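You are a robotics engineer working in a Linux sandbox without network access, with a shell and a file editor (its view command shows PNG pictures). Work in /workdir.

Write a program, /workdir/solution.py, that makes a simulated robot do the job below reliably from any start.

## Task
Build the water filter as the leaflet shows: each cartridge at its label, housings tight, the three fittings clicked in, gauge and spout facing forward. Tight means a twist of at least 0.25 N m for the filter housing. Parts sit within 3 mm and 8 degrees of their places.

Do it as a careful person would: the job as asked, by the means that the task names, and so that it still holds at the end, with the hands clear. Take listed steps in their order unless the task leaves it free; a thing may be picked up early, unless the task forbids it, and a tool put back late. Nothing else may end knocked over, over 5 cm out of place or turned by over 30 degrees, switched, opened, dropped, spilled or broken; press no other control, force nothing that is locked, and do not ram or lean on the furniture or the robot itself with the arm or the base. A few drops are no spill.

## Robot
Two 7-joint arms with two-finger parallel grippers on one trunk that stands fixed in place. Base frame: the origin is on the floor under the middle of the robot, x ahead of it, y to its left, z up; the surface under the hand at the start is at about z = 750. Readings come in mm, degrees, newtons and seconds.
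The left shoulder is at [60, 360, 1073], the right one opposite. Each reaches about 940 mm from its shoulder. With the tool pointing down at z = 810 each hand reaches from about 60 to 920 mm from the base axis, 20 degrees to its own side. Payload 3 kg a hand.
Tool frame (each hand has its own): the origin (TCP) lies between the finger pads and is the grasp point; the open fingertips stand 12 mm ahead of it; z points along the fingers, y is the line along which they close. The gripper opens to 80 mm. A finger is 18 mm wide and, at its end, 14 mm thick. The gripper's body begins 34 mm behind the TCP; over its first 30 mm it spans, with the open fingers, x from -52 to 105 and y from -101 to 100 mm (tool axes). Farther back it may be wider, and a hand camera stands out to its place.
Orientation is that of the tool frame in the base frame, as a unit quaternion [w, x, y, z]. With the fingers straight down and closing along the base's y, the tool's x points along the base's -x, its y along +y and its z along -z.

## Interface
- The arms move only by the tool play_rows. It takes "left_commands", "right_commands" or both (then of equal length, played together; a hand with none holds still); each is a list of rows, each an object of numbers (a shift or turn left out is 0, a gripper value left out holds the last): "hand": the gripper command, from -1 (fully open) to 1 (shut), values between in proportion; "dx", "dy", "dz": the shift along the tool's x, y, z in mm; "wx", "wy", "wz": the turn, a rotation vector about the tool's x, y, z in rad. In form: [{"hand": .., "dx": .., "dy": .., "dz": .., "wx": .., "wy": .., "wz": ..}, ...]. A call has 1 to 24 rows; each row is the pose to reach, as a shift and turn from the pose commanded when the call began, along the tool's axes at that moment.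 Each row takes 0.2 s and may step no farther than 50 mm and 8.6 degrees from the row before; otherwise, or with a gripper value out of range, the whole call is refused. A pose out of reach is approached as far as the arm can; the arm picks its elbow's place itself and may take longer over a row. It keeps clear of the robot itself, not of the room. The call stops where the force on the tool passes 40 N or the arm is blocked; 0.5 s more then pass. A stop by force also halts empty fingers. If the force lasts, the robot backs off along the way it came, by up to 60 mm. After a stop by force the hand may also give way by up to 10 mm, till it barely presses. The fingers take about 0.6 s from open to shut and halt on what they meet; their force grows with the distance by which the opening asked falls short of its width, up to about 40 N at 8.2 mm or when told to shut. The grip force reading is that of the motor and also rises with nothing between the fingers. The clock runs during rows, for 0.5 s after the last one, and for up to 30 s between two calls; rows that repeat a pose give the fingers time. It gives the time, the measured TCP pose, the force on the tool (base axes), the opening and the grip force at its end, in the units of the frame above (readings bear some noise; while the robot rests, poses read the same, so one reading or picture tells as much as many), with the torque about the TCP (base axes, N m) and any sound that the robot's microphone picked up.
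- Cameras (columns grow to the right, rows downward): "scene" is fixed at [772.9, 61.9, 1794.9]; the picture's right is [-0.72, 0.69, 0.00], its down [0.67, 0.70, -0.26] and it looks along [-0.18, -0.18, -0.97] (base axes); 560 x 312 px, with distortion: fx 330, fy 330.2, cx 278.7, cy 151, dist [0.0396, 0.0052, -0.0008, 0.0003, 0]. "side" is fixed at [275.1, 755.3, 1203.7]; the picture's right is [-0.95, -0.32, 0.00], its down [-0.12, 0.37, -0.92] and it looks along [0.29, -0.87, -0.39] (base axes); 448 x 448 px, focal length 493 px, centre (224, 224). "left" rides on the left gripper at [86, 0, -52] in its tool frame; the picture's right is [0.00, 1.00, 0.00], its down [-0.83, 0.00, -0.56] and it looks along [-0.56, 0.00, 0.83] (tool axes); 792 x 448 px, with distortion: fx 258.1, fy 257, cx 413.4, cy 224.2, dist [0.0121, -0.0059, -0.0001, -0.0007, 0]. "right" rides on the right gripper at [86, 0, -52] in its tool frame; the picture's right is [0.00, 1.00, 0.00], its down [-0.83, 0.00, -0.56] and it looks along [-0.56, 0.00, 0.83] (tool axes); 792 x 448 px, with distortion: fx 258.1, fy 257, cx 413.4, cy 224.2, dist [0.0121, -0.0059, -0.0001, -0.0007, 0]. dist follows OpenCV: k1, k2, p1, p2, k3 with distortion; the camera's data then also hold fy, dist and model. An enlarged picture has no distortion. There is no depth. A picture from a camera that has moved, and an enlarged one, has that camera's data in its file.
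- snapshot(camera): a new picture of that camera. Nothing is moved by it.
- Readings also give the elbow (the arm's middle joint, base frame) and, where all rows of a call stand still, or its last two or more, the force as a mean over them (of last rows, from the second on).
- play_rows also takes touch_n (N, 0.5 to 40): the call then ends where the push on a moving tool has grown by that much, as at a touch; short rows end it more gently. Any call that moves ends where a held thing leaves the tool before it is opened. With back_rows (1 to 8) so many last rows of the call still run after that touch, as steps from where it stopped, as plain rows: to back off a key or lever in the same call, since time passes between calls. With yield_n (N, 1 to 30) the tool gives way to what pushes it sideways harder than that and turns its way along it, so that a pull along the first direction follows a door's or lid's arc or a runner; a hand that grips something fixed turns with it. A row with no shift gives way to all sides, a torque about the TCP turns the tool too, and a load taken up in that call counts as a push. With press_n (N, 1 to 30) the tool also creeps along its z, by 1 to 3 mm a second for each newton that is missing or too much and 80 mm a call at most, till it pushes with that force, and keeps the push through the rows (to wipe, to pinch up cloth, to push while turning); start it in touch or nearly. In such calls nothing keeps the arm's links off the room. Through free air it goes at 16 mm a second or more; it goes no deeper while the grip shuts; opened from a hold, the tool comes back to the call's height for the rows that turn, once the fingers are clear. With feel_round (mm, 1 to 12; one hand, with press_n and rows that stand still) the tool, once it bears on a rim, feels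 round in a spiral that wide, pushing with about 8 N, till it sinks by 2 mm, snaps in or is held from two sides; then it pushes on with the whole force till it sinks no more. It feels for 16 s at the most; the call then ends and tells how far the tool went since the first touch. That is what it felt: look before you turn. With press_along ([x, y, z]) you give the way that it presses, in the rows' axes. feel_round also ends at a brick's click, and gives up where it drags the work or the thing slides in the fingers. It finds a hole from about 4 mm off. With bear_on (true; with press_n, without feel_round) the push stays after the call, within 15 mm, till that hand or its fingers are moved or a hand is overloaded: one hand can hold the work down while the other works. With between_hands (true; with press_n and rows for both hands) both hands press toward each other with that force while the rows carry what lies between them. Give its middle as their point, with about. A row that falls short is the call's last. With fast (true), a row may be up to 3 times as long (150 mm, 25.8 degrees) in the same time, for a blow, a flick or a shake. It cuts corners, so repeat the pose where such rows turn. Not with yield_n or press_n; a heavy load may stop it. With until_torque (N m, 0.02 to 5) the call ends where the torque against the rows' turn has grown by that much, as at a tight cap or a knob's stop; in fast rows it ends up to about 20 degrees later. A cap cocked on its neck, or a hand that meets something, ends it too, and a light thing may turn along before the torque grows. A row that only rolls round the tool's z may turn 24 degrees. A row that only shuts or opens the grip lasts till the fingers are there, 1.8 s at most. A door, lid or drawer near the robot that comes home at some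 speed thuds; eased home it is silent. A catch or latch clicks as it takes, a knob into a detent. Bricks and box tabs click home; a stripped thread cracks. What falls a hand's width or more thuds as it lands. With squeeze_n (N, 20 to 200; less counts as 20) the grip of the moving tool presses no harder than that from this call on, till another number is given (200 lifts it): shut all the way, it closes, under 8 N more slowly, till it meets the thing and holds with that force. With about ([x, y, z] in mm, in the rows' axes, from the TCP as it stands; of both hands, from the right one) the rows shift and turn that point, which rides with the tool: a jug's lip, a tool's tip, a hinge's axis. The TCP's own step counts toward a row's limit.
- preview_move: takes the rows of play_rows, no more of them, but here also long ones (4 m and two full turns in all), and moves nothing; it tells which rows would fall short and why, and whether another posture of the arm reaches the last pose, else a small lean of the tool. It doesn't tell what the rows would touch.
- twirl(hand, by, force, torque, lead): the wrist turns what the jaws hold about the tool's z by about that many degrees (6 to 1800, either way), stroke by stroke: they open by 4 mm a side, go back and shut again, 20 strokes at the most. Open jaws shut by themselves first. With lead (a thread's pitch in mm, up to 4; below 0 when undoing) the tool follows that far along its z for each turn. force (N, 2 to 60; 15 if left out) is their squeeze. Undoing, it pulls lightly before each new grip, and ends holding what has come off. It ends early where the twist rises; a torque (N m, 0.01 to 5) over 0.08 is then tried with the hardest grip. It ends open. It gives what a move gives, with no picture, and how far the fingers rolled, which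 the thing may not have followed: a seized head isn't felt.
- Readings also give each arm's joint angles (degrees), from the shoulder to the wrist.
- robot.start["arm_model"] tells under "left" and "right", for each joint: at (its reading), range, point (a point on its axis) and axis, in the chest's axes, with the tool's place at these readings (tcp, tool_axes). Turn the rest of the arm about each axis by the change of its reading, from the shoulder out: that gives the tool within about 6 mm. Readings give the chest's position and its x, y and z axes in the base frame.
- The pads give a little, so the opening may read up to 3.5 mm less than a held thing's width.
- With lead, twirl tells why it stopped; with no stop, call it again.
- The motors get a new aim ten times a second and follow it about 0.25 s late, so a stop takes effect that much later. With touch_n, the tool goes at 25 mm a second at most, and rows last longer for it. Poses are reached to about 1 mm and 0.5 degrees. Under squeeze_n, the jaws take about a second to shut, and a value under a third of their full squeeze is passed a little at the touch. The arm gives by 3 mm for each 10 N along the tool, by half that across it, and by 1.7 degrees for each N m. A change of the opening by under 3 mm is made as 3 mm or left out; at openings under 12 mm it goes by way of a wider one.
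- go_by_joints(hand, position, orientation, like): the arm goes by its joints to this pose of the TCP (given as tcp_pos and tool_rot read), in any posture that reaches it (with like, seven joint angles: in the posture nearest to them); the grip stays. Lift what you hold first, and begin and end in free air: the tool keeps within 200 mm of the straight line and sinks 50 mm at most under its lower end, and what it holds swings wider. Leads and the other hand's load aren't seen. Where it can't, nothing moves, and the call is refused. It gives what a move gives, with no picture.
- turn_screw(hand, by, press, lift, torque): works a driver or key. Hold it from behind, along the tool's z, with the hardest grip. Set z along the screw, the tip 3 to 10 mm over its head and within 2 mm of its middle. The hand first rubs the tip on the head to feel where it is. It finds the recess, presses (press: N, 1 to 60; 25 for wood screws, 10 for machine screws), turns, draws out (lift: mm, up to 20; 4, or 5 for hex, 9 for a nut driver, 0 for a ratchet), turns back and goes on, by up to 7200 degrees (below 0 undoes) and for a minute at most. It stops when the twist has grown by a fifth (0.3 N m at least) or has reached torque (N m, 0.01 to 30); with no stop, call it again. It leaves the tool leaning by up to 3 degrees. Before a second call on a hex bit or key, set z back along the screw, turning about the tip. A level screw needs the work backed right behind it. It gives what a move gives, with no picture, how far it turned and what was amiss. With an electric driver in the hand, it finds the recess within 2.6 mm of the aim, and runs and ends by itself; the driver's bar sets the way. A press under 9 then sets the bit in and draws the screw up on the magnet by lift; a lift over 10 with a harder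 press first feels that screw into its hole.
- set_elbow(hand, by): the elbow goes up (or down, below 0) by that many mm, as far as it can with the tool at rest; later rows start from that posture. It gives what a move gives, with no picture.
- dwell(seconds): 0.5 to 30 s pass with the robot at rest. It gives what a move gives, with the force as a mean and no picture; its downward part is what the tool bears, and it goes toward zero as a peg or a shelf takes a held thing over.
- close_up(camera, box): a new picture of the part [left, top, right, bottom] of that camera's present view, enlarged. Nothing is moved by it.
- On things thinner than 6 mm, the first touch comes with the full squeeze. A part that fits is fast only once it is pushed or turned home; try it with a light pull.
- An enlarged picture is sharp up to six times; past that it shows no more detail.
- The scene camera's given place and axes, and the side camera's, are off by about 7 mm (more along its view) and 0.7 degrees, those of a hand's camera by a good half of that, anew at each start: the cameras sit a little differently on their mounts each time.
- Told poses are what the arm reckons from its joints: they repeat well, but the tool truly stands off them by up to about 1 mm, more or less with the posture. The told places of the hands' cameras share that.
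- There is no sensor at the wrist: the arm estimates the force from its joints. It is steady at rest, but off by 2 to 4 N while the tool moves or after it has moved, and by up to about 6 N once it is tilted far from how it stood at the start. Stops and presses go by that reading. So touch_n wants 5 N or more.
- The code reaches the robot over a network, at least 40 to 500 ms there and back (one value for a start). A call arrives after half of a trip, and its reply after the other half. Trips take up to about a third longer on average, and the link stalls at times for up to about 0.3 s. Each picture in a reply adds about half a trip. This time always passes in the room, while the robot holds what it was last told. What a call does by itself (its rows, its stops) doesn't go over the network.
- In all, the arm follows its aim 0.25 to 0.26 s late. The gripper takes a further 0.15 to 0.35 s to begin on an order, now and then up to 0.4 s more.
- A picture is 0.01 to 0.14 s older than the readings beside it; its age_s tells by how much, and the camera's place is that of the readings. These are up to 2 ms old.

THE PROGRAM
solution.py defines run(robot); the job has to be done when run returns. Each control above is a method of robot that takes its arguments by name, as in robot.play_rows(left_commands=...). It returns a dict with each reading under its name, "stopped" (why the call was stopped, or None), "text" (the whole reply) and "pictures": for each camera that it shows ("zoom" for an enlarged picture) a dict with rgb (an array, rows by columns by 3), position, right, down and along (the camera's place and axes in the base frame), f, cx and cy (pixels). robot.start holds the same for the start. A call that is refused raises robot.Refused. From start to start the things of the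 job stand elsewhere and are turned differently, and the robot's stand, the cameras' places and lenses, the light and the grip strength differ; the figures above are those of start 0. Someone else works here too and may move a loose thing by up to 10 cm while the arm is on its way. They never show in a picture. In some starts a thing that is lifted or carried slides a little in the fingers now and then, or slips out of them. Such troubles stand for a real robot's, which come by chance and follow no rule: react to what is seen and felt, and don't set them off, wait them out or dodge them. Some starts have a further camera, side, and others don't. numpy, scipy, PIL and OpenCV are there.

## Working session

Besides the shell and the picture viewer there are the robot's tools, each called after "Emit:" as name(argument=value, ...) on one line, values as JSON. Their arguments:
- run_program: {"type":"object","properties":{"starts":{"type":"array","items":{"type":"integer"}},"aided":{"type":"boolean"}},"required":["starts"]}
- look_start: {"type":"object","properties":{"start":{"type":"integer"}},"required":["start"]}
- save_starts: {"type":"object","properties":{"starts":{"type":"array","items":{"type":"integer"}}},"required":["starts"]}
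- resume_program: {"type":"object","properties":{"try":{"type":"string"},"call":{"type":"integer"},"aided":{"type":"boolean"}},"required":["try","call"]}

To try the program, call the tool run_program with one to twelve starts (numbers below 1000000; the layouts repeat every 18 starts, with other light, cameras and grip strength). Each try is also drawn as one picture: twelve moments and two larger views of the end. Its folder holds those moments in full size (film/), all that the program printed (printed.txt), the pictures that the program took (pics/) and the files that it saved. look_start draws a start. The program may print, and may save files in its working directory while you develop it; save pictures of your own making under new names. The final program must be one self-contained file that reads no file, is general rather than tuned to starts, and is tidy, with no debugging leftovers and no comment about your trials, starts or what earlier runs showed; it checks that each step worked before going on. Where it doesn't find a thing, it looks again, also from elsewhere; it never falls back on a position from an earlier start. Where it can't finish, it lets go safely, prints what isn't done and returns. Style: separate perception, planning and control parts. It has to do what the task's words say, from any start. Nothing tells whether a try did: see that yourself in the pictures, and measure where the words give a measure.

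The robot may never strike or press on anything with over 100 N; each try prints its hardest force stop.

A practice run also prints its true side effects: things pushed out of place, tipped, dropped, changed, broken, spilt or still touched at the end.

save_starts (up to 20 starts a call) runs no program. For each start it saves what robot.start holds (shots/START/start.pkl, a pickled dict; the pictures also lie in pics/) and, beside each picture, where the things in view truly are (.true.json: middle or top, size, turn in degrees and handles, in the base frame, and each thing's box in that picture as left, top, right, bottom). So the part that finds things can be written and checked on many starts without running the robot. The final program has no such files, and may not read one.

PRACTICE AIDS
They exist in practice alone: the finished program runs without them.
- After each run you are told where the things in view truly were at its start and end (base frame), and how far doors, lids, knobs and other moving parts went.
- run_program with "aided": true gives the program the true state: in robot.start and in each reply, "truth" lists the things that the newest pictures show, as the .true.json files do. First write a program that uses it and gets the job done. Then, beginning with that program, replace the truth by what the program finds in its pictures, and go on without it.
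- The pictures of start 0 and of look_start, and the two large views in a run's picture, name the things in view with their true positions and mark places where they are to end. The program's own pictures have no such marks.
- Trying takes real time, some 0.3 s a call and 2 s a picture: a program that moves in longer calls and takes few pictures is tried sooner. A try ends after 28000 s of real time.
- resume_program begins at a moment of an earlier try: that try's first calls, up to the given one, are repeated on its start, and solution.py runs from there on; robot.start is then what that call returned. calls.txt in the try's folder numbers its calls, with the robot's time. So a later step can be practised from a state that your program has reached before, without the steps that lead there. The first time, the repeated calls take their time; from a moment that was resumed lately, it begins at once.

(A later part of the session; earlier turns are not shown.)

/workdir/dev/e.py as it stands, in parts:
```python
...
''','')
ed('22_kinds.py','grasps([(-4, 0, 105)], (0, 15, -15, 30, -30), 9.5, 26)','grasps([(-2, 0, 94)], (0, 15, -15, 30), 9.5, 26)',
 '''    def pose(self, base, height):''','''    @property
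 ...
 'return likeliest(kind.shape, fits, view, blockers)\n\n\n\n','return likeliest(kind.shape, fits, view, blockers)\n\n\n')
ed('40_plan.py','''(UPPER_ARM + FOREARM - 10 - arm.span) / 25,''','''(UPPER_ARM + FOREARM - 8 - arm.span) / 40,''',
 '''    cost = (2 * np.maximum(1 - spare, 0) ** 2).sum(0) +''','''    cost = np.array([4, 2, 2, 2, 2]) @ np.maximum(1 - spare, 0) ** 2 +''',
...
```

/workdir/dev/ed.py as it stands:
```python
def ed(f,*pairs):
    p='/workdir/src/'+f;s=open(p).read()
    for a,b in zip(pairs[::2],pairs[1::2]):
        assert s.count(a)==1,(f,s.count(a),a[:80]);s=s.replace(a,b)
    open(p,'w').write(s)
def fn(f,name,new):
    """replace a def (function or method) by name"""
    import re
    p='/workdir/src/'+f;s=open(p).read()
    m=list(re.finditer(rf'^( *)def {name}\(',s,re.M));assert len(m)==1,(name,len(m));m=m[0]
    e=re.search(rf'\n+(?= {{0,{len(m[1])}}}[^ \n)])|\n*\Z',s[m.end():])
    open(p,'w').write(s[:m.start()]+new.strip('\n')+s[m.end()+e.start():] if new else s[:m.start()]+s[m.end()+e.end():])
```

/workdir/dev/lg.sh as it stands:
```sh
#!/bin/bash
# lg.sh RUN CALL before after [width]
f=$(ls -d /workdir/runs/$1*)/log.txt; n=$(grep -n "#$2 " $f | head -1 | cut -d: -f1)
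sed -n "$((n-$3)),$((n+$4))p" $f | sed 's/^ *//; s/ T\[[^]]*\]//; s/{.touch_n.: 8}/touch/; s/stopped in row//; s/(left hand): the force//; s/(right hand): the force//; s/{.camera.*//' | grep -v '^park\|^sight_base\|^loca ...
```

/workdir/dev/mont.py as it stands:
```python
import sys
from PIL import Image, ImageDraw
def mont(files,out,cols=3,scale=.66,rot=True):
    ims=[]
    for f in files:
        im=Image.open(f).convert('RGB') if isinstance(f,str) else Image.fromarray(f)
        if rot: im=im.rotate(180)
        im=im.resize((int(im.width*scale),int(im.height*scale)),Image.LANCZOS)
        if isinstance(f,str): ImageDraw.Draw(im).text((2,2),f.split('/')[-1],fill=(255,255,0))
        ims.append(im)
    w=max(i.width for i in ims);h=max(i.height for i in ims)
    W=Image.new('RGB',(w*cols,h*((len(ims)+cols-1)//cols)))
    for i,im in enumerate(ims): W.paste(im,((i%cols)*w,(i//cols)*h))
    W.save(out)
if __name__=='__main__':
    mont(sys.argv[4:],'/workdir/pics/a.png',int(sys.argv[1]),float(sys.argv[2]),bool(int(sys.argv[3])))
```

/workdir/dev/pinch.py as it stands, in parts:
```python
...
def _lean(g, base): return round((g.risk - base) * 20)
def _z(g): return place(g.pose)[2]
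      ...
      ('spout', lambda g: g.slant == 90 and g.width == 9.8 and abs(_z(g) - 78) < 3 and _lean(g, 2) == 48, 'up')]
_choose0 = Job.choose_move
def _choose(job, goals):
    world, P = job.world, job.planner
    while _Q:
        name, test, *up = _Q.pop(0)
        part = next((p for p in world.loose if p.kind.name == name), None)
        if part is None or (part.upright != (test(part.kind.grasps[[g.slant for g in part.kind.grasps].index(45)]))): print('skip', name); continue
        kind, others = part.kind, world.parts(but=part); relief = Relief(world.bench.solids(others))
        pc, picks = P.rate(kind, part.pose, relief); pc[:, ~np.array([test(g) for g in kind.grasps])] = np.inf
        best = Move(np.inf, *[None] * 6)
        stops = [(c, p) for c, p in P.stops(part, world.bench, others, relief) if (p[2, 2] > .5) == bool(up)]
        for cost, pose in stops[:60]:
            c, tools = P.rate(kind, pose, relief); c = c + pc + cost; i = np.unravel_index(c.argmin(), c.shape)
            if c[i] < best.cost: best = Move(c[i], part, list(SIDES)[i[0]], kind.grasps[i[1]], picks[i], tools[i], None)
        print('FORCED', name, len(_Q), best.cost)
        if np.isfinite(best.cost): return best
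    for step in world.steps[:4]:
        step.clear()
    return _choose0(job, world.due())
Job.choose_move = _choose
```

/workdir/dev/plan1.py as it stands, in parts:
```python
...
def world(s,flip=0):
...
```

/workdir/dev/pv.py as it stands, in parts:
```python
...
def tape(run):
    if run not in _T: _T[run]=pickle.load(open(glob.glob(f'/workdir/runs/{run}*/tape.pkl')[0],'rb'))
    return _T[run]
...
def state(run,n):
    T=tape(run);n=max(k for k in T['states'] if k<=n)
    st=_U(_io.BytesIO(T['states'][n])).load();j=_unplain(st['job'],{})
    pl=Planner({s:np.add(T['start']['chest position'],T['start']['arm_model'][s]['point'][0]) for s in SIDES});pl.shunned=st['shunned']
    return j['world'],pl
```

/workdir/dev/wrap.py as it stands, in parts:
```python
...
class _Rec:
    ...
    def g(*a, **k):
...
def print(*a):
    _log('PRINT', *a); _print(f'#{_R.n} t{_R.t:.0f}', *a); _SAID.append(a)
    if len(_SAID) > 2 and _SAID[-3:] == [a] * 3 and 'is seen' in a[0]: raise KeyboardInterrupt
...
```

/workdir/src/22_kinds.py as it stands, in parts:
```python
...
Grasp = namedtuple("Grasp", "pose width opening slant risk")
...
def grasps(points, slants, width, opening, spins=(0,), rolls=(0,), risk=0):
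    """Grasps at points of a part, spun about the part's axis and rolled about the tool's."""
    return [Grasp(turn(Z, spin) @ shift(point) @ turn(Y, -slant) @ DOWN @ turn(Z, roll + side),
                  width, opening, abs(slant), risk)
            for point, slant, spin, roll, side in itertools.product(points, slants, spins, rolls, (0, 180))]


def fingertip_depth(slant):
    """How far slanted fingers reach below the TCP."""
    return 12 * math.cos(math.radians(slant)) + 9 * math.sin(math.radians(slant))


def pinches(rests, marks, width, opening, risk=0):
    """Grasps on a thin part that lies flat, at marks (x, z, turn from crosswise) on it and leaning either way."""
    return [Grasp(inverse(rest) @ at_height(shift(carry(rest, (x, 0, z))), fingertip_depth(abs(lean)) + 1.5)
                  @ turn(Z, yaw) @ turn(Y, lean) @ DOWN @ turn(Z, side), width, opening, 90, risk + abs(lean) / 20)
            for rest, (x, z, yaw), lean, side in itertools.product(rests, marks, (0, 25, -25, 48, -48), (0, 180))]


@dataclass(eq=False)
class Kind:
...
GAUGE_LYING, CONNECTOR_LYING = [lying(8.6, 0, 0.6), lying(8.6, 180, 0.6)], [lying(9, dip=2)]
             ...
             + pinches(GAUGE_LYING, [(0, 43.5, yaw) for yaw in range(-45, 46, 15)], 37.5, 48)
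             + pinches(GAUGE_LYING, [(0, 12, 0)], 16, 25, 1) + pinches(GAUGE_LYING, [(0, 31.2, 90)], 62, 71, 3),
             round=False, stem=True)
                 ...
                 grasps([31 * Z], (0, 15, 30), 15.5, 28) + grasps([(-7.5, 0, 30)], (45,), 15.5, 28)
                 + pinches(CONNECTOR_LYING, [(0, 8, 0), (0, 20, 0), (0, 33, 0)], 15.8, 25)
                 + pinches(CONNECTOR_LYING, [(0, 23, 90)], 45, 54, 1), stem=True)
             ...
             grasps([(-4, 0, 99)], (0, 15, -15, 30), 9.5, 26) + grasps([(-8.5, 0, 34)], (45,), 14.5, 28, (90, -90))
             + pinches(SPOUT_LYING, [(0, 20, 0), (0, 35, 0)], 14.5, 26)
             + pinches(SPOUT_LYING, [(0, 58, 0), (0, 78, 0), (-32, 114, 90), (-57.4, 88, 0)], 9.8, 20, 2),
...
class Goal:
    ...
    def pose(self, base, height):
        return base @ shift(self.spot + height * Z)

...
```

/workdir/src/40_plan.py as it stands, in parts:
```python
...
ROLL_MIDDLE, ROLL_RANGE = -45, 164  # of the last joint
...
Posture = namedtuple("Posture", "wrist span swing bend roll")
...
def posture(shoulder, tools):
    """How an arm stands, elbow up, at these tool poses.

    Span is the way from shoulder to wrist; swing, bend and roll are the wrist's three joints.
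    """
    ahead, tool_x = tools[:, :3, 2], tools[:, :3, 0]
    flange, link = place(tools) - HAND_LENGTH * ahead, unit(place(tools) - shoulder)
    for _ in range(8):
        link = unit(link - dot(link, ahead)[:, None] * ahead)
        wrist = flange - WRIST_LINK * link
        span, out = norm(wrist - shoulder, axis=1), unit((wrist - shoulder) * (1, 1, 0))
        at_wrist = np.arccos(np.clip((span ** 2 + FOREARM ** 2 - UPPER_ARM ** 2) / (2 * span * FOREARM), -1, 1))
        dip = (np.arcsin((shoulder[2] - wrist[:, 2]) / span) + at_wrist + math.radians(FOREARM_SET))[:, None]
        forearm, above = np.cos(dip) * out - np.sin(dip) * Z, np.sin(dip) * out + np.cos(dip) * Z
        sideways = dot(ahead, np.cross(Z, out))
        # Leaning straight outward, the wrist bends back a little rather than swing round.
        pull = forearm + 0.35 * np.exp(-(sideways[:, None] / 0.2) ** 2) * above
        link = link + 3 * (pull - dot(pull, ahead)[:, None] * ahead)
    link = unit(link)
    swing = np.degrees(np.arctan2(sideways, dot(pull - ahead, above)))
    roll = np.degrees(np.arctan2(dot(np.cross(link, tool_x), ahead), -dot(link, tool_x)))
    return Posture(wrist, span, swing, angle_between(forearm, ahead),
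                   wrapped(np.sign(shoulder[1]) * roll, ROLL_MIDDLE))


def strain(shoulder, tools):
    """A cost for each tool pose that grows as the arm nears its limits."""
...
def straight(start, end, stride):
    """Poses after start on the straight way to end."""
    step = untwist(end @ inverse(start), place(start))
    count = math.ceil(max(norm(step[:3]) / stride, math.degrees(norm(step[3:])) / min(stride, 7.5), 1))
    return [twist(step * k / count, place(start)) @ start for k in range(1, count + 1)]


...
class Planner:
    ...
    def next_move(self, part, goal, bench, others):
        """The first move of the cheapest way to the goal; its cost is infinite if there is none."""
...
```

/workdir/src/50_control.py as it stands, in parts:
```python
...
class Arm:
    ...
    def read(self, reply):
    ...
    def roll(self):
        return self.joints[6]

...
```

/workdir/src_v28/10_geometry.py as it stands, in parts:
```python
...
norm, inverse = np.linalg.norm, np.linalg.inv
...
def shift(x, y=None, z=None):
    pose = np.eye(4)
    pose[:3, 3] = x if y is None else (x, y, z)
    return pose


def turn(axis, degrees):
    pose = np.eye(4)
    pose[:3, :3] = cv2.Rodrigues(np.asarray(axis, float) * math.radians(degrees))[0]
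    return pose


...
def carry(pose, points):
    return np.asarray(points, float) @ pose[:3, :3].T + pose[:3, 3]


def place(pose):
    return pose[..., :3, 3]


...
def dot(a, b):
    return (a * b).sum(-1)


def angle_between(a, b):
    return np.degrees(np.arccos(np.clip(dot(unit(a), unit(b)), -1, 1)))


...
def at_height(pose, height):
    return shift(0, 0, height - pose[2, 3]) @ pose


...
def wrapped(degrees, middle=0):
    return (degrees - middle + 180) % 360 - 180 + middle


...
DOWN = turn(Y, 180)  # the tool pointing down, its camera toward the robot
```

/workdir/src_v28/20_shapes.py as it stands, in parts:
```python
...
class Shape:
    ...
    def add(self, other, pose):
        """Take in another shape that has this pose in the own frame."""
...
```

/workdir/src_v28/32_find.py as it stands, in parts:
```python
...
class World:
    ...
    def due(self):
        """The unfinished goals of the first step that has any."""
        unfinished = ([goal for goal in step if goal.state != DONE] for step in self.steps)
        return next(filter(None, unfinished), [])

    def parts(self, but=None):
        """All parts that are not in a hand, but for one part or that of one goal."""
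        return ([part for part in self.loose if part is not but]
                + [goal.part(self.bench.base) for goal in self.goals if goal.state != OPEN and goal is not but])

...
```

```bash
cd /workdir; grep -n "^ *= Move(connector\|PRINT\|joint " runs/029_start13/log.txt | cut -c1-420 | sed 's/T\[[^]]*\]//' | tail -30; grep -n "joint " runs/028_start69/log.txt runs/028_start87/log.txt | cut -c1-600
```

```text
96:  PRINT skip connector
97:  PRINT FORCED connector 13 inf
98:  PRINT FORCED connector 12 12.279351516728688
99:  = Move(connector[434.5, 219.2, 763.2] z[-0.57, -0.82, -0.03] yaw56 s0.76 left cost12.3 slant90 w15.8 pick[428.9 210.9 771.2 z[0.421, 0.613, -0.669] yaw55.5] drop[454.5 -109.6 771.2 z[0.743, -0.0, -0.669] yaw-0.0] stop) cpu11
132:  PRINT FORCED connector 11 11.151030573111077
133:  = Move(connector[464.6, -109.6, 763.2] z[-1.0, 0.0, -0.03] yaw-0 s1.00 left cost11.2 slant90 w45 pick[464.6 -113.6 770.1 z[0.009, -0.309, -0.951] yaw90.8] drop[464.5 -113.6 770.1 z[0.01, -0.309, -0.951] yaw90.9] stop) cpu5
166:  PRINT FORCED connector 10 inf
167:  PRINT FORCED gauge 9 13.718230330685783
200:  PRINT FORCED gauge 8 10.678548840535129
234:  PRINT FORCED gauge 7 inf
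235:  PRINT FORCED gauge 6 10.733931973544093
269:  PRINT FORCED spout 5 inf
270:  PRINT skip spout
271:  PRINT skip spout
272:  PRINT skip spout
273:  PRINT skip spout
274:  PRINT skip spout
381:  = Move(connector[464.8, -110.0, 763.2] z[-1.0, 0.0, -0.03] yaw-0 s1.00 left cost19.2 slant90 w15.8 pick[454.8 -110.0 771.2 z[0.743, -0.001, -0.669] yaw-0.1] drop[463.3 328.7 788.7 z[-0.0, -0.695, -0.719] yaw90.0] stop) cpu9
402:      #191 t396 l 4r dx47.02 dy-7.41 dz-34.75 wx0.10 wy-0.12 wz-0.27  -> [463.3, 285.1, 820.8] F[-0.2, -0.1, -2.2]  w14.6  left hand out of reach, approached as far as the arm can: row 4 (row 4: joint 5, 6 at its end (1 is at the shoulder); short by 18.0 mm and 5.0 degrees)
403:PRINT Setback: the left arm fell short of its aim.
459:  = Move(connector[464.8, -110.3, 763.2] z[-1.0, 0.01, -0.03] yaw-0 s0.55 left cost12.9 slant45 w15.5 pick[457.6 -110.3 770.4 z[0.731, -0.004, -0.682] yaw-0.3] drop[614.8 208.3 813.3 z[0.664, -0.242, -0.707] yaw160.0] GOAL) cpu9
559:PRINT Setback: the connector does not go into its place.
618:  = Move(connector[464.8, -110.4, 763.2] z[-1.0, 0.0, -0.03] yaw-0 s0.67 left cost12.0 slant45 w15.5 pick[457.5 -110.3 770.4 z[0.731, -0.003, -0.682] yaw-0.3] drop[618.2 211.9 813.6 z[0.354, -0.614, -0.706] yaw120.1] GOAL) cpu10
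665:    #329 t666 l 18r dx-19.18 dy-77.10 dz-324.17 wx-0.41 wy0.71 wz-0.99  -> [539.5, 288.0, 925.9] F[0.8, 2.8, 0.5]  w27.7  left hand out of reach, approached as far as the arm can: row 10 (row 10: joint 6, 7 at its end (1 is at the shoulder); short by 18.0 mm and 4.0 degrees)
666:PRINT Setback: the left arm fell short of its aim.
668:  #330 t666 l 1r dx-8.75 dy-2.61 dz-16.05 wx0.01 wy-0.01 wz0.01  -> [538.4, 287.3, 933.4] F[-0.6, 1.5, -1.6]  w27.7  left hand out of reach, approached as far as the arm can: row 1 (row 1: joint 6, 7 at its end (1 is at the shoulder); short by 11.0 mm and 1.0 degrees)
669:  #331 t667 l 9r dx61.76 dy-23.04 dz-192.13 wx-0.32 wy0.39 wz-0.64  -> [536.0, 289.4, 935.3] F[-0.5, 0.2, -2.0]  w27.7  left hand out of reach, approached as far as the arm can: row 1 (row 1: joint 6, 7 at its end (1 is at the shoulder); short by 19.0 mm and 4.0 degrees)
754:PRINT The water filter is built.
runs/028_start69/log.txt:1208:    #573 t1170 l 23r dx77.91 dy0.58 dz78.14 {'touch_n': 8} -> [618.7, 109.1, 838.6] F[1.5, 0.3, 0.3] T[0.08, 0.13, 0.03] w15.0  left hand out of reach, approached as far as the arm can: row 20 (row 20: joint 6 at its end (1 is at the shoulder); short by 6.0 mm and 0.0 degrees)
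runs/028_start87/log.txt:1164:    #570 t1157 l 23r dx76.98 dy-0.37 dz77.50 {'touch_n': 8} -> [615.8, 109.5, 840.6] F[-0.3, -1.4, 0.4] T[0.1, 0.03, 0.21] w14.9  left hand out of reach, approached as far as the arm can: row 20 (row 20: joint 6 at its end (1 is at the shoulder); short by 6.0 mm and 0.0 degrees)
```

```bash
cd /workdir/dev; cat > a.py <<'E'
from pv import *
for run,ns in (('028_start69',range(555,576)),('028_start87',range(552,572)),('029_start13',list(range(186,192))+list(range(305,331)))):
    T=tape(run);print(run,T['start']['arm_model']['left']['range']);sh=np.add(T['start']['chest position'],T['start']['arm_model']['left']['point'][0])
    for n in ns:
        r=T['tape'][n-1][2]
        if 'left_joint angles' in r and T['tape'][n-1][0]=='play_rows' and 'left_commands' in T['tape'][n-1][1]:
            P=shift(r['left_tcp_pos']);P[:3,:3]=Rotation.from_quat(np.roll(r['left_tool_rot'],-1)).as_matrix();a=posture(sh,P[None])
            print(n,place(P).round(),P[:3,2],np.round(r['left_joint angles']).astype(int),np.round(r['left_elbow']),'model',np.round([a.span[0],a.swing[0],a.bend[0],a.roll[0]]),strain(sh,P[None]))
E
python a.py
```

```text
028_start69 [[-164.0, 164.0], [-99.0, 99.0], [-164.0, 164.0], [6.0, 174.0], [-164.0, 164.0], [-33.0, 179.0], [-209.0, 119.0]]
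557 [500. 225. 870.] [-0.36 -0.61 -0.71] [ -3  18   7 130  43  63  29] [ 234.  359. 1350.] model [449. -44.  65.  28.] [0.07]
558 [496. 229. 869.] [-0.36 -0.63 -0.68] [ -4  18   6 131  44  65  32] [ 235.  361. 1349.] model [447. -45.  66.  31.] [0.08]
559 [496. 229. 869.] [-0.36 -0.63 -0.68] [ -4  18   6 131  44  65  32] [ 235.  361. 1349.] model [448. -45.  66.  31.] [0.08]
561 [558. 193. 869.] [-0.37 -0.63 -0.68] [ -1  26   8 118  43  66  38] [ 272.  354. 1322.] model [508. -46.  68.  36.] [0.09]
563 [559. 193. 869.] [-0.37 -0.64 -0.68] [ -2  26   8 118  43  67  38] [ 273.  354. 1320.] model [509. -46.  69.  36.] [0.09]
564 [547. 174. 774.] [-0.36 -0.64 -0.68] [  0  38   9 116  46  58  32] [ 317.  347. 1274.] model [516. -52.  61.  29.] [0.07]
565 [545. 171. 770.] [-0.36 -0.64 -0.68] [  0  38   9 116  47  57  32] [ 318.  346. 1272.] model [516. -52.  61.  29.] [0.07]
566 [545. 171. 770.] [-0.36 -0.64 -0.68] [  0  38   9 116  47  57  32] [ 318.  346. 1272.] model [515. -52.  61.  29.] [0.07]
567 [546. 171. 786.] [-0.36 -0.64 -0.68] [  0  36   9 117  47  58  33] [ 310.  346. 1282.] model [512. -52.  62.  30.] [0.08]
568 [635. 100. 929.] [ 0.57 -0.37 -0.73] [-23  38  61 124  64 -25 -78] [ 294.  381. 1299.] model [442. -38.  15. -39.] [0.42]
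569 [640.  96. 930.] [ 0.61 -0.36 -0.7 ] [-21  38  59 126  53 -28 -72] [ 297.  376. 1297.] model [443. -19.  19. -42.] [0.26]
572 [618. 109. 929.] [ 0.61 -0.36 -0.71] [-25  35  61 133  47 -28 -65] [ 284.  386. 1309.] model [423. -14.  19. -49.] [0.27]
573 [619. 109. 839.] [ 0.61 -0.36 -0.71] [  4  37  19 134   2 -33 -16] [ 308.  313. 1280.] model [479.  47.  19. -99.] [0.4]
574 [561. 189. 795.] [-0.32 -0.63 -0.71] [-34  44  42 120  18  46  45] [ 310.  461. 1257.] model [512. -50.  60.  25.] [0.06]
575 [558. 193. 791.] [-0.36 -0.64 -0.68] [-33  45  41 118  19  50  49] [ 314.  461. 1251.] model [520. -49.  63.  30.] [0.08]
028_start87 [[-164.0, 164.0], [-99.0, 99.0], [-164.0, 164.0], [6.0, 174.0], [-164.0, 164.0], [-33.0, 179.0], [-209.0, 119.0]]
554 [498. 226. 869.] [-0.35 -0.61 -0.71] [ -5  17   9 131  42  63  29] [ 233.  363. 1350.] model [446. -45.  64.  28.] [0.07]
555 [496. 230. 870.] [-0.37 -0.63 -0.68] [ -6  18   9 130  43  65  32] [ 235.  366. 1348.] model [448. -45.  66.  31.] [0.08]
556 [496. 230. 869.] [-0.37 -0.63 -0.68] [ -6  18   9 131  43  65  32] [ 236.  366. 1348.] model [448. -45.  66.  31.] [0.08]
558 [556. 194. 870.] [-0.37 -0.63 -0.68] [ -4  26  10 118  42  66  38] [ 272.  359. 1321.] model [507. -45.  69.  36.] [0.09]
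560 [557. 196. 870.] [-0.37 -0.63 -0.68] [ -4  26  10 118  42  66  38] [ 272.  359. 1322.] model [507. -46.  69.  36.] [0.09]
561 [546. 175. 773.] [-0.37 -0.64 -0.68] [ -2  38  11 116  45  57  32] [ 318.  353. 1274.] model [515. -51.  61.  29.] [0.07]
562 [543. 173. 770.] [-0.37 -0.63 -0.68] [ -2  38  11 117  45  56  32] [ 318.  352. 1273.] model [514. -52.  61.  29.] [0.07]
563 [544. 173. 771.] [-0.37 -0.64 -0.68] [ -2  38  11 117  45  56  32] [ 318.  352. 1273.] model [514. -52.  61.  28.] [0.07]
564 [544. 173. 787.] [-0.37 -0.63 -0.68] [ -2  36  11 118  45  57  33] [ 310.  352. 1283.] model [510. -51.  62.  30.] [0.07]
565 [634. 101. 930.] [ 0.57 -0.37 -0.74] [-22  35  59 125  62 -23 -74] [ 287.  374. 1308.] model [439. -36.  15. -39.] [0.42]
566 [638.  98. 930.] [ 0.61 -0.36 -0.71] [-21  37  58 126  54 -28 -73] [ 294.  374. 1300.] model [440. -23.  18. -41.] [0.28]
569 [616. 110. 930.] [ 0.61 -0.35 -0.71] [-24  34  60 133  46 -29 -64] [ 281.  382. 1312.] model [420.  12.  19. -47.] [0.24]
570 [616. 110. 841.] [ 0.61 -0.35 -0.71] [  5  36  19 134   2 -33 -17] [ 306.  312. 1282.] model [ 479.   53.   18. -102.] [0.42]
571 [559. 190. 795.] [-0.32 -0.63 -0.71] [-34  44  42 120  18  46  44] [ 309.  461. 1258.] model [511. -50.  60.  25.] [0.06]
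029_start13 [[-164.0, 164.0], [-99.0, 99.0], [-164.0, 164.0], [6.0, 174.0], [-164.0, 164.0], [-33.0, 179.0], [-209.0, 119.0]]
186 [ 453. -109.  774.] [ 0.74  0.   -0.67] [ 51  38   6 116 -99  41 -37] [ 219.  154. 1271.] model [517.  97.  38. -37.] [1.01]
187 [ 456. -110.  771.] [ 0.74  0.   -0.67] [ 50  39   5 115 -99  41 -37] [ 221.  153. 1268.] model [520.  97.  38. -37.] [1.02]
188 [ 456. -110.  771.] [ 0.74  0.   -0.67] [ 50  39   5 115 -99  41 -37] [ 221.  153. 1268.] model [520.  97.  38. -37.] [1.02]
189 [ 456. -110.  787.] [ 0.74  0.   -0.67] [ 50  37   6 116 -98  41 -39] [ 217.  159. 1278.] model [514.  96.  38. -38.] [0.98]
190 [464. 244. 822.] [ 0.11 -0.61 -0.78] [ -44   41   36  128 -141  -25   26] [ 281.  504. 1266.] model [ 353.  -83.   36. -171.] [0.82]
191 [463. 285. 821.] [ 0.04 -0.67 -0.74] [ -53   50   43  120 -164  -33   53] [ 275.  549. 1230.] model [ 361.  -72.   45. -159.] [0.45]
306 [ 432. -110.  870.] [ 0.73  0.   -0.69] [ 14  33  47 123 -99  57 -50] [ 256.  248. 1309.] model [482.  86.  38. -49.] [0.75]
308 [ 433. -111.  870.] [ 0.73  0.   -0.68] [ 15  32  46 123 -99  57 -49] [ 256.  247. 1309.] model [482.  86.  38. -48.] [0.77]
309 [ 454. -111.  774.] [ 0.73 -0.   -0.68] [  20   47   39  116 -110   59  -43] [ 301.  219. 1243.] model [519.  96.  37. -38.] [1.]
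310 [ 458. -112.  770.] [ 0.73 -0.01 -0.68] [  20   47   38  116 -111   58  -43] [ 303.  219. 1240.] model [522.  97.  37. -38.] [1.04]
311 [ 458. -112.  770.] [ 0.73 -0.01 -0.68] [  20   47   38  116 -111   58  -43] [ 303.  219. 1240.] model [522.  97.  37. -38.] [1.04]
312 [ 458. -111.  786.] [ 0.73 -0.01 -0.68] [  19   45   39  117 -110   58  -44] [ 297.  224. 1251.] model [516.  96.  37. -39.] [1.]
313 [594. 124. 853.] [ 0.45 -0.49 -0.75] [ -39   49   51  119 -127    3   32] [ 311.  483. 1241.] model [ 465. -108.   17. -164.] [1.64]
314 [631. 190. 872.] [ 0.36 -0.61 -0.71] [ -20   42   20  108 -111  -30   52] [ 322.  424. 1257.] model [ 473.  -93.   31. -130.] [0.59]
317 [619. 211. 872.] [ 0.36 -0.61 -0.71] [ -26   42   24  111 -114  -29   51] [ 313.  448. 1260.] model [ 459.  -93.   32. -132.] [0.58]
318 [620. 212. 822.] [ 0.36 -0.61 -0.71] [ -30   49   27  111 -110  -24   40] [ 328.  472. 1223.] model [ 473.  -99.   32. -140.] [0.81]
319 [619. 212. 817.] [ 0.36 -0.61 -0.7 ] [ -31   51   28  111 -109  -23   38] [ 328.  478. 1217.] model [ 474. -100.   33. -141.] [0.87]
320 [620. 212. 817.] [ 0.36 -0.61 -0.71] [ -30   50   27  111 -110  -24   39] [ 330.  473. 1219.] model [ 474. -100.   33. -141.] [0.84]
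321 [620. 212. 817.] [ 0.35 -0.61 -0.71] [ -30   50   26  110 -110  -24   40] [ 330.  470. 1220.] model [ 474.  -99.   32. -140.] [0.82]
322 [620. 212. 817.] [ 0.35 -0.61 -0.71] [ -30   50   27  111 -110  -24   40] [ 330.  471. 1219.] model [ 474.  -99.   32. -140.] [0.82]
323 [620. 212. 816.] [ 0.36 -0.61 -0.71] [ -30   50   27  111 -110  -24   40] [ 330.  472. 1218.] model [ 474. -100.   33. -140.] [0.84]
324 [620. 212. 816.] [ 0.36 -0.61 -0.71] [ -30   50   27  111 -109  -24   39] [ 330.  473. 1217.] model [ 475. -100.   33. -141.] [0.84]
325 [620. 212. 812.] [ 0.35 -0.61 -0.71] [ -30   51   27  110 -109  -24   39] [ 331.  473. 1215.] model [ 476. -100.   32. -141.] [0.85]
326 [620. 212. 812.] [ 0.35 -0.61 -0.71] [ -30   51   27  110 -109  -24   39] [ 331.  472. 1216.] model [ 476. -100.   32. -141.] [0.85]
327 [618. 211. 812.] [ 0.35 -0.61 -0.71] [ -30   51   27  111 -109  -24   39] [ 331.  473. 1216.] model [ 475. -100.   32. -141.] [0.85]
328 [605. 233. 835.] [ 0.35 -0.61 -0.71] [ -32   46   26  115 -110  -26   40] [ 315.  476. 1241.] model [ 454.  -97.   33. -139.] [0.72]
329 [540. 288. 926.] [ 0.24 -0.4  -0.88] [ -36   24   34  116 -157  -33  118] [ 244.  435. 1332.] model [368. -55.  27. -79.] [0.2]
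330 [538. 287. 933.] [ 0.25 -0.41 -0.88] [ -36   23   34  117 -156  -33  117] [ 239.  434. 1336.] model [365. -55.  27. -79.] [0.2]
```

```bash
cd /workdir/dev; cat > b.py <<'E'
from ed import *
fn('22_kinds.py','pinches','''
def pinches(rests, marks, width, opening, risk=0):
    """Grasps on a thin part that lies flat, at marks (x, z, turn from crosswise) on it and leaning either way."""
    return [Grasp(inverse(rest) @ at_height(shift(carry(rest, (x, 0, z))), fingertip_depth(abs(lean)) + 1.5)
                  @ turn(Z, yaw) @ shift(lean / 16, 0, 0) @ turn(Y, lean) @ DOWN @ turn(Z, side),
                  width, opening, 90, risk + abs(lean) / 20)
            for rest, (x, z, yaw), lean, side in itertools.product(rests, marks, (0, 25, -25, 48, -48), (0, 180))]
''')
ed('22_kinds.py','''pinches(GAUGE_LYING, [(0, 12, 0)], 16, 25, 1) + pinches''','''grasps([(-6, 0, 14)], (90,), 16, 26, (0, 180)) + pinches''',
'[(0, 8, 0), (0, 20, 0), (0, 33, 0)]','[(0, 10, 0), (0, 21, 0), (0, 32, 0)]','[(0, 20, 0), (0, 35, 0)]','[(0, 26, 0), (0, 35, 0)]')
ed('40_plan.py','0.35 * np.exp','0.27 * np.exp')
E
python b.py; cat > a.py <<'E'
from pv import *
def d(m): return f"{m.side} cost{m.cost:.1f} w{m.grasp.width} at{place(m.grasp.pose)} pick{place(m.pick)}{m.pick[:3,2]} drop{place(m.drop)}{m.drop[:3,2]} goal{m.goal is not None}"
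for run,n in (('028_start84',9999),('028_start66',9999),('028_start66',552),('028_start69',556),('028_start87',553)):
    w,P=state(run,n);g=w.due()[0];p=next(p for p in w.loose if p.kind is g.kind);print(run,g.kind.name)
    for k in range(4):
        t0=time.time();m=P.next_move(p,g,w.bench,w.parts(but=p));print(d(m),round(time.time()-t0))
        if m.goal or np.isinf(m.cost): break
        p.pose=m.drop@inverse(m.grasp.pose)
E
python a.py
```

```text
028_start84 connector
left cost15.7 w15.8 at[-4.85  0.    9.83] pick[650.71 214.22 768.5 ][ 0.  0. -1.] drop[658.19 329.05 768.5 ][ 0.  0. -1.] goalFalse 9
left cost9.4 w15.5 at[-7.5  0.  30. ] pick[668.31 346.59 770.45][-0.37 -0.63 -0.68] drop[719.46 210.83 813.58][ 0.35 -0.61 -0.71] goalTrue 8
028_start66 spout
right cost18.0 w9.8 at[-0.   -7.36 77.87] pick[ 597.96 -116.92  771.8 ][ 0.    0.14 -0.99] drop[ 689.16 -228.11  768.5 ][-0. -0. -1.] goalFalse 5
right cost9.2 w14.5 at[-0.  -8.5 34. ] pick[ 689.16 -184.27  770.41][ 0.    0.72 -0.69] drop[724.2 -83.4 817.7][ 0.    0.71 -0.71] goalTrue 6
028_start66 connector
left cost15.7 w15.8 at[-4.85  0.    9.83] pick[652.34 214.39 768.5 ][ 0.  0. -1.] drop[659.74 329.74 768.5 ][ 0.  0. -1.] goalFalse 9
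left cost9.4 w15.5 at[-7.5  0.  30. ] pick[669.86 347.28 770.45][-0.37 -0.63 -0.68] drop[720.28 212.35 813.13][ 0.35 -0.61 -0.71] goalTrue 9
028_start69 connector
left cost9.5 w15.5 at[-7.5  0.  30. ] pick[543.6  171.19 770.45][-0.36 -0.63 -0.68] drop[616.39 109.18 812.97][ 0.61 -0.36 -0.71] goalTrue 9
028_start87 connector
left cost9.5 w15.5 at[-7.5  0.  30. ] pick[542.66 172.27 770.45][-0.37 -0.63 -0.68] drop[619.64 113.7  813.57][ 0.24 -0.66 -0.71] goalTrue 9
```

```bash
cd /workdir/dev; cat > b.py <<'E'
from ed import *
ed('40_plan.py','0.27 * np.exp','0.35 * np.exp','''    return Posture(wrist, span, swing, angle_between(forearm, ahead),
                   wrapped(np.sign(shoulder[1]) * roll, ROLL_MIDDLE))''','''    bend = np.where((dot(ahead, above) > 0) & (np.abs(swing) < 80), 0, angle_between(forearm, ahead))
    return Posture(wrist, span, swing, bend, wrapped(np.sign(shoulder[1]) * roll, ROLL_MIDDLE))''',
'''swing, bend and roll are the wrist's three joints.
''','''swing, bend and roll are the wrist's three joints,
    and a wrist that bends back counts as straight.
''')
E
python b.py; python a.py; grep -n "^ *= Move(connector" ../runs/028*/log.txt | grep -o "start[0-9]*\|drop\[.*" | paste - - | cut -c1-120
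```

```text
028_start84 connector
left cost15.7 w15.8 at[-4.85  0.    9.83] pick[650.71 214.22 768.5 ][ 0.  0. -1.] drop[658.19 329.05 768.5 ][ 0.  0. -1.] goalFalse 9
left cost9.4 w15.5 at[-7.5  0.  30. ] pick[668.31 346.59 770.45][-0.37 -0.63 -0.68] drop[719.46 210.83 813.58][ 0.35 -0.61 -0.71] goalTrue 8
028_start66 spout
right cost18.0 w9.8 at[-0.   -7.36 77.87] pick[ 597.96 -116.92  771.8 ][ 0.    0.14 -0.99] drop[ 689.16 -228.11  768.5 ][-0. -0. -1.] goalFalse 5
right cost9.2 w14.5 at[-0.  -8.5 34. ] pick[ 689.16 -184.27  770.41][ 0.    0.72 -0.69] drop[724.2 -83.4 817.7][ 0.    0.71 -0.71] goalTrue 6
028_start66 connector
left cost15.7 w15.8 at[-4.85  0.    9.83] pick[652.34 214.39 768.5 ][ 0.  0. -1.] drop[659.74 329.74 768.5 ][ 0.  0. -1.] goalFalse 9
left cost9.4 w15.5 at[-7.5  0.  30. ] pick[669.86 347.28 770.45][-0.37 -0.63 -0.68] drop[720.28 212.35 813.13][ 0.35 -0.61 -0.71] goalTrue 9
028_start69 connector
left cost9.5 w15.5 at[-7.5  0.  30. ] pick[543.6  171.19 770.45][-0.36 -0.63 -0.68] drop[620.33 112.47 812.98][ 0.24 -0.67 -0.71] goalTrue 9
028_start87 connector
left cost9.5 w15.5 at[-7.5  0.  30. ] pick[542.66 172.27 770.45][-0.37 -0.63 -0.68] drop[619.64 113.7  813.57][ 0.24 -0.66 -0.71] goalTrue 9
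start66	drop[641.4 266.2 770.0 z[-0.0, -0.035, -0.999] yaw180.0] stop) cpu3
start66	drop[717.0 208.4 813.1 z[0.665, -0.242, -0.707] yaw159.8] GOAL) cpu3
start66	drop[717.0 208.4 813.1 z[0.665, -0.242, -0.707] yaw159.8] GOAL) cpu3
start67	drop[619.9 210.5 814.1 z[0.24, -0.664, -0.708] yaw109.6] GOAL) cpu3
start68	drop[614.6 315.3 768.2 z[-0.0, -0.035, -0.999] yaw90.0] stop) cpu4
start68	drop[622.1 164.0 813.1 z[0.236, -0.666, -0.707] yaw109.9] GOAL) cpu3
start69	drop[541.3 164.6 769.9 z[-0.168, 0.057, -0.984] yaw149.6] stop) cpu3
start69	drop[616.4 109.2 813.0 z[0.614, -0.355, -0.705] yaw149.8] GOAL) cpu3
start69	drop[622.1 112.7 812.9 z[0.123, -0.699, -0.705] yaw99.8] GOAL) cpu4
start70	drop[613.4 424.0 767.9 z[-0.0, -0.035, -0.999] yaw90.0] stop) cpu3
start70	drop[620.5 261.9 812.9 z[0.237, -0.667, -0.707] yaw109.8] GOAL) cpu3
start71	drop[620.0 212.9 813.4 z[0.242, -0.665, -0.706] yaw110.1] GOAL) cpu3
start82	drop[640.3 165.1 770.0 z[-0.017, -0.03, -0.999] yaw150.0] stop) cpu4
start82	drop[719.7 111.5 813.6 z[0.352, -0.614, -0.707] yaw119.7] GOAL) cpu4
start83	drop[615.5 307.2 768.5 z[-0.0, -0.035, -0.999] yaw90.0] stop) cpu4
start83	drop[617.5 159.3 813.5 z[0.613, -0.354, -0.706] yaw149.8] GOAL) cpu3
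start85	drop[619.7 211.8 813.3 z[0.248, -0.664, -0.705] yaw110.1] GOAL) cpu4
start87	drop[540.1 165.8 769.9 z[-0.168, 0.057, -0.984] yaw149.6] stop) cpu4
start87	drop[615.7 110.4 813.6 z[0.611, -0.353, -0.708] yaw149.6] GOAL) cpu4
start87	drop[619.9 113.6 813.1 z[0.122, -0.694, -0.709] yaw99.9] GOAL) cpu4
start89	drop[620.6 212.2 813.5 z[0.241, -0.664, -0.708] yaw110.0] GOAL) cpu3
```

```bash
cd /workdir/dev; python - <<'E'
s=open('pinch.py').read()
a=s.index('_Q = [');b=s.index('_choose0 =')
s=s[:a]+'''_Q = [('connector', lambda g: g.slant == 90 and g.width < 20 and _z(g) < 12 and _lean(g, 0) == 0),
      ('connector', lambda g: g.slant == 90 and g.width < 20 and 11 < _z(g) < 15 and _lean(g, 0) == 48),
      ('connector', lambda g: g.slant == 90 and g.width < 20 and 27 < _z(g) < 31 and _lean(g, 0) == 48),
      ('connector', lambda g: g.slant == 90 and g.width > 20 and _lean(g, 1) == 48),
      ('gauge', lambda g: g.slant == 45),
      ('gauge', lambda g: g.slant == 90 and g.width == 37.5 and _lean(g, 0) == 48 and abs(g.pose[2, 1]) > .6),
      ('gauge', lambda g: g.slant == 90 and g.width == 62 and _lean(g, 3) == 25),
      ('spout', lambda g: g.slant == 45),
      ('spout', lambda g: g.slant == 90 and g.width == 9.8 and abs(_z(g) - 78) < 5 and g.pose[0, 3] > -9 and _lean(g, 2) == 48),
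      ('spout', lambda g: g.slant == 90 and g.width == 9.8 and _z(g) > 110 and _lean(g, 2) == 25),
      ('spout', lambda g: g.slant == 90 and g.width == 9.8 and g.pose[0, 3] < -50 and _lean(g, 2) == 0),
      ('spout', lambda g: g.slant == 90 and g.width == 14.5 and _z(g) < 30 and _lean(g, 0) == 25),
      ('spout', lambda g: g.slant == 90 and g.width == 9.8 and abs(_z(g) - 58) < 5 and _lean(g, 2) == 48, 'up')]
'''+s[b:]
s=s.replace('''    for step in world.steps[:4]:
        step.clear()
    return _choose0(job, world.due())''','    return _choose0(job, goals)').replace('stops[:60]','stops')
open('pinch.py','w').write(s)
E
python build.py extra=pinch.py setbacks=6 tmax=2600 resume=028_start66:524
```

```text
resume at 524
```

Emit:
resume_program(try="028_start66", call=524, aided=true)

```text
start 66: the program ran to its end; ended at 1775 s after 248 calls; force stops 0; side effects: none; picture: runs/030_start66/film.png
truly, at the start (base frame, mm): sealing ring middle [595.0, 150.0, 765.0], turned -90.0 degrees; sediment cartridge middle [905.0, 286.0, 788.0], turned 30.0 degrees; end cap middle [732.0, 370.0, 761.0], turned 0.0 degrees; sealing ring middle [595.0, 65.0, 765.0], turned -90.0 degrees; carbon cartridge middle [742.0, 294.0, 793.0], turned 118.0 degrees; end cap middle [645.0, 365.0, 761.0], turned -90.0 degrees; sealing ring middle [595.0, -20.0, 765.0], turned -90.0 degrees; mineral cartridge middle [810.0, 360.0, 793.0], turned -90.0 degrees; end cap middle [645.0, 280.0, 761.0], turned -90.0 degrees; filter housing middle [800.0, -150.0, 802.0], turned -90.0 degrees; filter housing middle [800.0, -235.0, 802.0], turned -90.0 degrees; filter housing middle [709.0, -213.0, 783.0], turned 145.0 degrees; hose connector middle [662.0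, 221.0, 763.0], turned -48.0 degrees; pressure gauge middle [565.0, 320.0, 787.0], turned -90.0 degrees; spout middle [592.0, -170.0, 815.0], turned -90.0 degrees; old toothbrush middle [780.0, -410.0, 758.0], turned -86.0 degrees
truly, at the end (base frame, mm): sealing ring middle [758.0, 152.0, 783.0], turned -87.0 degrees; sediment cartridge middle [758.0, 152.0, 833.0], turned -30.0 degrees; end cap middle [758.0, -18.0, 868.0], turned -80.0 degrees; sealing ring middle [758.0, 66.0, 783.0], turned -80.0 degrees; carbon cartridge middle [757.0, 67.0, 833.0], turned 76.0 degrees; end cap middle [757.0, 152.0, 868.0], turned -120.0 degrees; sealing ring middle [757.0, -19.0, 783.0], turned -58.0 degrees; mineral cartridge middle [757.0, -18.0, 833.0], turned -118.0 degrees; end cap middle [756.0, 67.0, 868.0], turned -79.0 degrees; filter housing middle [757.0, 67.0, 833.0], turned -98.0 degrees; filter housing middle [758.0, 152.0, 833.0], turned -117.0 degrees; filter housing middle [757.0, -18.0, 833.0], turned -73.0 degrees; hose connector middle [724.0, 207.0, 805.0], turned 155.0 degrees; pressure gauge middle [778.0, 207.0, 813.0], turned -90.0 degrees; spout middle [595.0, -182.0, 762.0], turned 39.0 degrees; leaflet middle [970.0, -175.0, 883.0], turned -90.0 degrees
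truly, parts that move: red hot water paddle turns from 0 (shut) to 20 (open) degrees: -0 at the start, -0 to -0 on the way, -0 at the end; spray bottle trigger turns from 0 (shut) to 20 (open) degrees: -0 at the start, -0 to -0 on the way, -0 at the end
#527 t1123 FORCED connector 12 4.2681939766901555
#544 t1168 FORCED connector 11 inf
#544 t1168 FORCED connector 10 inf
#544 t1168 FORCED connector 9 7.369955598203615
#560 t1225 FORCED gauge 8 5.695365163946858
#578 t1278 FORCED gauge 7 9.733089728839275
#595 t1317 FORCED gauge 6 9.797230412000035
#612 t1356 FORCED spout 5 inf
#612 t1356 skip spout
#612 t1356 skip spout
#612 t1356 skip spout
#612 t1356 skip spout
#612 t1356 skip spout
#713 t1574 Setback: a part slipped out of the fingers.
#735 t1639 Setback: the spout is not where it was.
#748 t1665 Setback: no spout is seen where a hand can take it.
#760 t1719 Setback: no spout is seen where a hand can take it.
#772 t1774 Setback: no spout is seen where a hand can take it.
#772 t1774 dev stop
calls 772 pics 53 t 1774 cpu 321
```

```bash
cd /workdir; bash dev/lg.sh 030_start66 713 22 150 220 | grep -v "^in_reach\|= True\|preview\|snapshot\|close_up\|^= $\|^ring\|^cap\|^housing\|^overview\|^find_base\|^refit\| l [0-9]*r" | head -90
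```

```text
= Move(spout[593.1, -169.4, 815.0] z[0.0, 0.0, 1.0] yaw-0 s0.40 right cost1.5 slant0 w9.5 pick[616.1 -169.4 855.0 z[0.0, -0.0, -1.0] yaw179.9] drop[720.2 -74.8 881.8 z[0.001, 0.001, -1.0] yaw-180.0] GOAL)
carry_out(Move(spout[593.1, -169.4, 815.0] z[0.0, 0.0, 1.0] yaw-0 s0.40 right cost1.5 slant0 w9.5 pick[616.1 -169.4 855.0 z[0.0, -0.0, -1.0] yaw179.9] drop[720.2 -74.8 881.8 z[0.001, 0.001, -1.0] yaw-180.0] GOAL))
aim(right, Move(spout[593.1, -169.4, 815.0] z[0.0, 0.0, 1.0] yaw-0 s0.40 right cost1.5 slant0 w9.5 pick[616.1 -169.4 855.0 z[0.0, -0.0, -1.0] yaw179.9] drop[720.2 -74.8 881.8 z[0.001, 0.001, -1.0] yaw-180.0] GOAL))
#704 t1557 r 7r dx-186.70 dy140.21 dz144.85  -> [616.3, -238.6, 933.9] F[-2.4, 1.7, 2.7] w64.2 
#705 t1559 r 1r hand0.35  -> [616.2, -238.7, 933.3] F[-2.9, 1.2, 2.9] w26.1 
#707 t1561 r 2r dx-0.22 dy69.80 dz-0.47  -> [616.5, -169.6, 934.5] F[-1.8, 0.2, 2.8] w26.1 
look_closely(spout[593.1, -169.4, 815.0] z[0.0, 0.0, 1.0] yaw-0 s0.40)
= spout[591.5, -168.6, 814.6] z[0.0, -0.0, 1.0] yaw-0 s0.66 | true [593.0, -170.0, 815.0] err [-1.47  1.36 -0.36]
= [614.6 -168.9 854.6 z[-0.002, 0.003, -1.0] yaw179.8]
pick_up(right, Move(spout[591.5, -168.6, 814.6] z[0.0, -0.0, 1.0] yaw-0 s0.40 right cost1.5 slant0 w9.5 pick[616.1 -169.4 855.0 z[0.0, -0.0, -1.0] yaw179.9] drop[720.2 -74.8 881.8 z[0.001, 0.001, -1.0] yaw-180.0] GOAL), 
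#709 t1563 r 1r dx1.30 dy0.63 dz0.19  -> [615.4, -168.2, 933.7] F[-0.2, 1.3, 2.6] w26.1 
#710 t1568 r 20r dx-0.10 dy-0.18 dz80.10 touch -> [615.9, -168.7, 853.6] F[-2.2, 0.8, 2.7] w26.1 
#711 t1570 r 1r hand1.00  -> [615.9, -168.6, 853.6] F[-1.8, 0.8, 2.9] w9.3 
#712 t1572 r 4r dx-0.24 dy-0.01 dz-15.82 touch -> [615.5, -168.6, 869.7] F[-2.9, -0.3, 0.6] w9.3 
set_down(right, [724.3 -74.6 782.8 z[-0.001, -0.001, 1.0] yaw0.0], Goal(spout y-140 open 0))
sight_target(right, [724.3 -74.6 782.8 z[-0.001, -0.001, 1.0] yaw0.0], Goal(spout y-140 open 0))
#713 t1574 r 9r dx-130.44 dy94.84 dz-43.01 wz-0.00  -> [628.5, -158.7, 885.6] F[-0.8, 0.1, 1.2] w0.0 STOP  4 (right hand): the held 
PRINT Setback: a part slipped out of the fingers.
make_safe()
#714 t1575 r 1r hand0.70  -> [628.4, -158.9, 885.8] F[-1.8, -0.1, 0.1] w12.0 
#715 t1577 r 3r dx0.27 dy-0.22 dz-58.71  -> [629.0, -158.5, 944.3] F[-2.3, 1.5, -0.1] w12.0 
#716 t1579 r 8r dx197.68 dy-221.24 dz-134.63  -> [430.9, -379.1, 1078.8] F[-0.2, 1.4, 2.4] w12.0 
survey()
= list
unwind([430.0 380.0 1080.0 z[0.0, 0.0, -1.0] yaw180.0])
#724 t1596 go_by_joints 't: 1596.4\nleft_tcp_pos: [430.6, 380.1, 1080.0]\nleft_tool_rot: [0.001, 0.002, 1.0, 0.0]\nleft_ft_force: [-3.3, 0.9, -1.2]\nleft_ft_torque: [-0.16, -0.41, 0.06]\nleft_grip_width: 27.6\nleft_grasp
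#725 t1599 r 6r dx-171.91 dy185.79 dz70.04  -> [602.5, -193.5, 1009.3] F[-1.5, 0.5, 2.9] w12.0 
#727 t1601 r 4r dx-140.08 dy20.08 dz-0.20  -> [742.5, -173.8, 1010.0] F[-2.0, 0.2, 4.6] w12.0 
= list
take_stock()
= [691.3 66.3 755.0 z[0.0, 0.0, 1.0] yaw0.1] s0.65
= [757.2 68.2 781.0 z[0.0, 0.0, 1.0] yaw-0.1] s0.65 cpu9
find_parts(spout)
= list cpu2
find_parts(spout, True)
spout[593.0, -179.6, 770.9] z[-0.72, -0.66, -0.23] yaw-47 s0.44
spout[851.1, -220.7, 774.6] z[-0.04, -1.0, 0.05] yaw-4 s0.35 cpu62
= None cpu73
= None cpu74
STATE 728 t1601 done 14
choose_move()
= Move(spout[593.0, -179.6, 770.9] z[-0.72, -0.66, -0.23] yaw-47 s0.44 right cost21.2 slant90 w14.5 pick[634.2 -178.8 784.0 z[0.135, 0.165, -0.977] yaw-137.5] drop[743.9 -175.6 768.5 z[-0.0, -0.0, -1.0] yaw-90.0] stop) c
carry_out(Move(spout[593.0, -179.6, 770.9] z[-0.72, -0.66, -0.23] yaw-47 s0.44 right cost21.2 slant90 w14.5 pick[634.2 -178.8 784.0 z[0.135, 0.165, -0.977] yaw-137.5] drop[743.9 -175.6 768.5 z[-0.0, -0.0, -1.0] yaw-90.0]
aim(right, Move(spout[593.0, -179.6, 770.9] z[-0.72, -0.66, -0.23] yaw-47 s0.44 right cost21.2 slant90 w14.5 pick[634.2 -178.8 784.0 z[0.135, 0.165, -0.977] yaw-137.5] drop[743.9 -175.6 768.5 z[-0.0, -0.0, -1.0] yaw-90.0
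#731 t1636 r 8r dx65.08 dy-61.67 dz140.22 wx-0.11 wy-0.19 wz-0.74  -> [677.3, -235.3, 868.4] F[-2.2, 1.5, 2.0] w12.0 
#732 t1637 r 1r hand0.35  -> [677.6, -234.9, 869.4] F[-1.5, 0.0, 2.8] w26.1 
#734 t1639 r 2r dx0.46 dy69.64 dz1.40  -> [630.6, -184.5, 869.9] F[-1.7, 0.4, 3.2] w26.1 
look_closely(spout[593.0, -179.6, 770.9] z[-0.72, -0.66, -0.23] yaw-47 s0.44)
= spout[600.8, -184.9, 761.3] z[-0.74, -0.67, -0.02] yaw-48 s0.13 | true [595.0, -182.0, 762.0] err [ 5.83 -2.92 -0.66]
PRINT Setback: the spout is not where it was.
make_safe()
#736 t1642 r 4r dx-15.98 dy1.63 dz-73.14  -> [630.6, -184.5, 944.4] F[-0.8, -0.1, 1.6] w26.1 
#737 t1645 r 8r dx244.51 dy-3.17 dz-191.01 wx0.11 wy0.19 wz0.74  -> [431.2, -379.3, 1079.5] F[-0.8, 2.2, 2.7] w26.1 
survey()
= list
#745 t1662 r 6r dx-171.83 dy135.87 dz70.30 wz-0.44  -> [602.6, -244.6, 1010.2] F[-1.6, -0.5, 2.0] w26.1 
#747 t1665 r 4r dx-135.50 dy-40.62 dz0.26  -> [742.2, -224.0, 1009.1] F[-1.7, 0.2, 3.9] w26.1 
= list
take_stock()
= [690.2 65.5 755.0 z[0.0, 0.0, 1.0] yaw-0.1] s0.68
= [757.4 67.6 781.0 z[0.0, 0.0, 1.0] yaw-0.0] s0.64 cpu9
find_parts(spout)
= list cpu2
find_parts(spout, True)
spout[852.8, -213.6, 779.0] z[0.16, -0.98, -0.15] yaw17 s0.43
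spout[811.9, 391.2, 757.9] z[1.0, -0.03, -0.02] yaw88 s0.32
spout[750.7, -70.7, 777.6] z[1.0, 0.07, 0.05] yaw-86 s0.32 cpu59
= None cpu71
= None cpu71
STATE 748 t1665 done 14
choose_move()
PRINT Setback: no spout is seen where a hand can take it.
make_safe()
#749 t1699 r 9r dx348.64 dy-9.22 dz-69.83 wz0.44  -> [432.5, -379.1, 1079.7] F[-2.7, 0.2, 3.9] w26.1 
survey()
= list
#757 t1716 r 7r dx-169.07 dy235.29 dz69.71 wz0.44  -> [600.5, -145.7, 1009.6] F[-1.4, -0.1, 0.9] w26.1 
#759 t1719 r 4r dx-118.13 dy78.40 dz0.13  -> [740.5, -123.2, 1009.3] F[-1.3, 0.8, 4.4] w26.1 
= list
take_stock()
= [691.7 67.0 755.0 z[0.0, 0.0, 1.0] yaw0.0] s0.71
= [757.8 67.5 781.0 z[0.0, 0.0, 1.0] yaw-0.4] s0.69 cpu9
find_parts(spout)
spout[852.8, -213.5, 778.0] z[0.15, -0.98, -0.15] yaw16 s0.47 cpu2
find_parts(spout, True)
spout[854.2, -212.0, 776.8] z[0.22, -0.95, -0.22] yaw24 s0.39
spout[837.5, 348.9, 783.8] z[0.44, 0.79, -0.43] yaw-46 s0.34 cpu52
= None cpu64
= None cpu64
STATE 760 t1719 done 14
```

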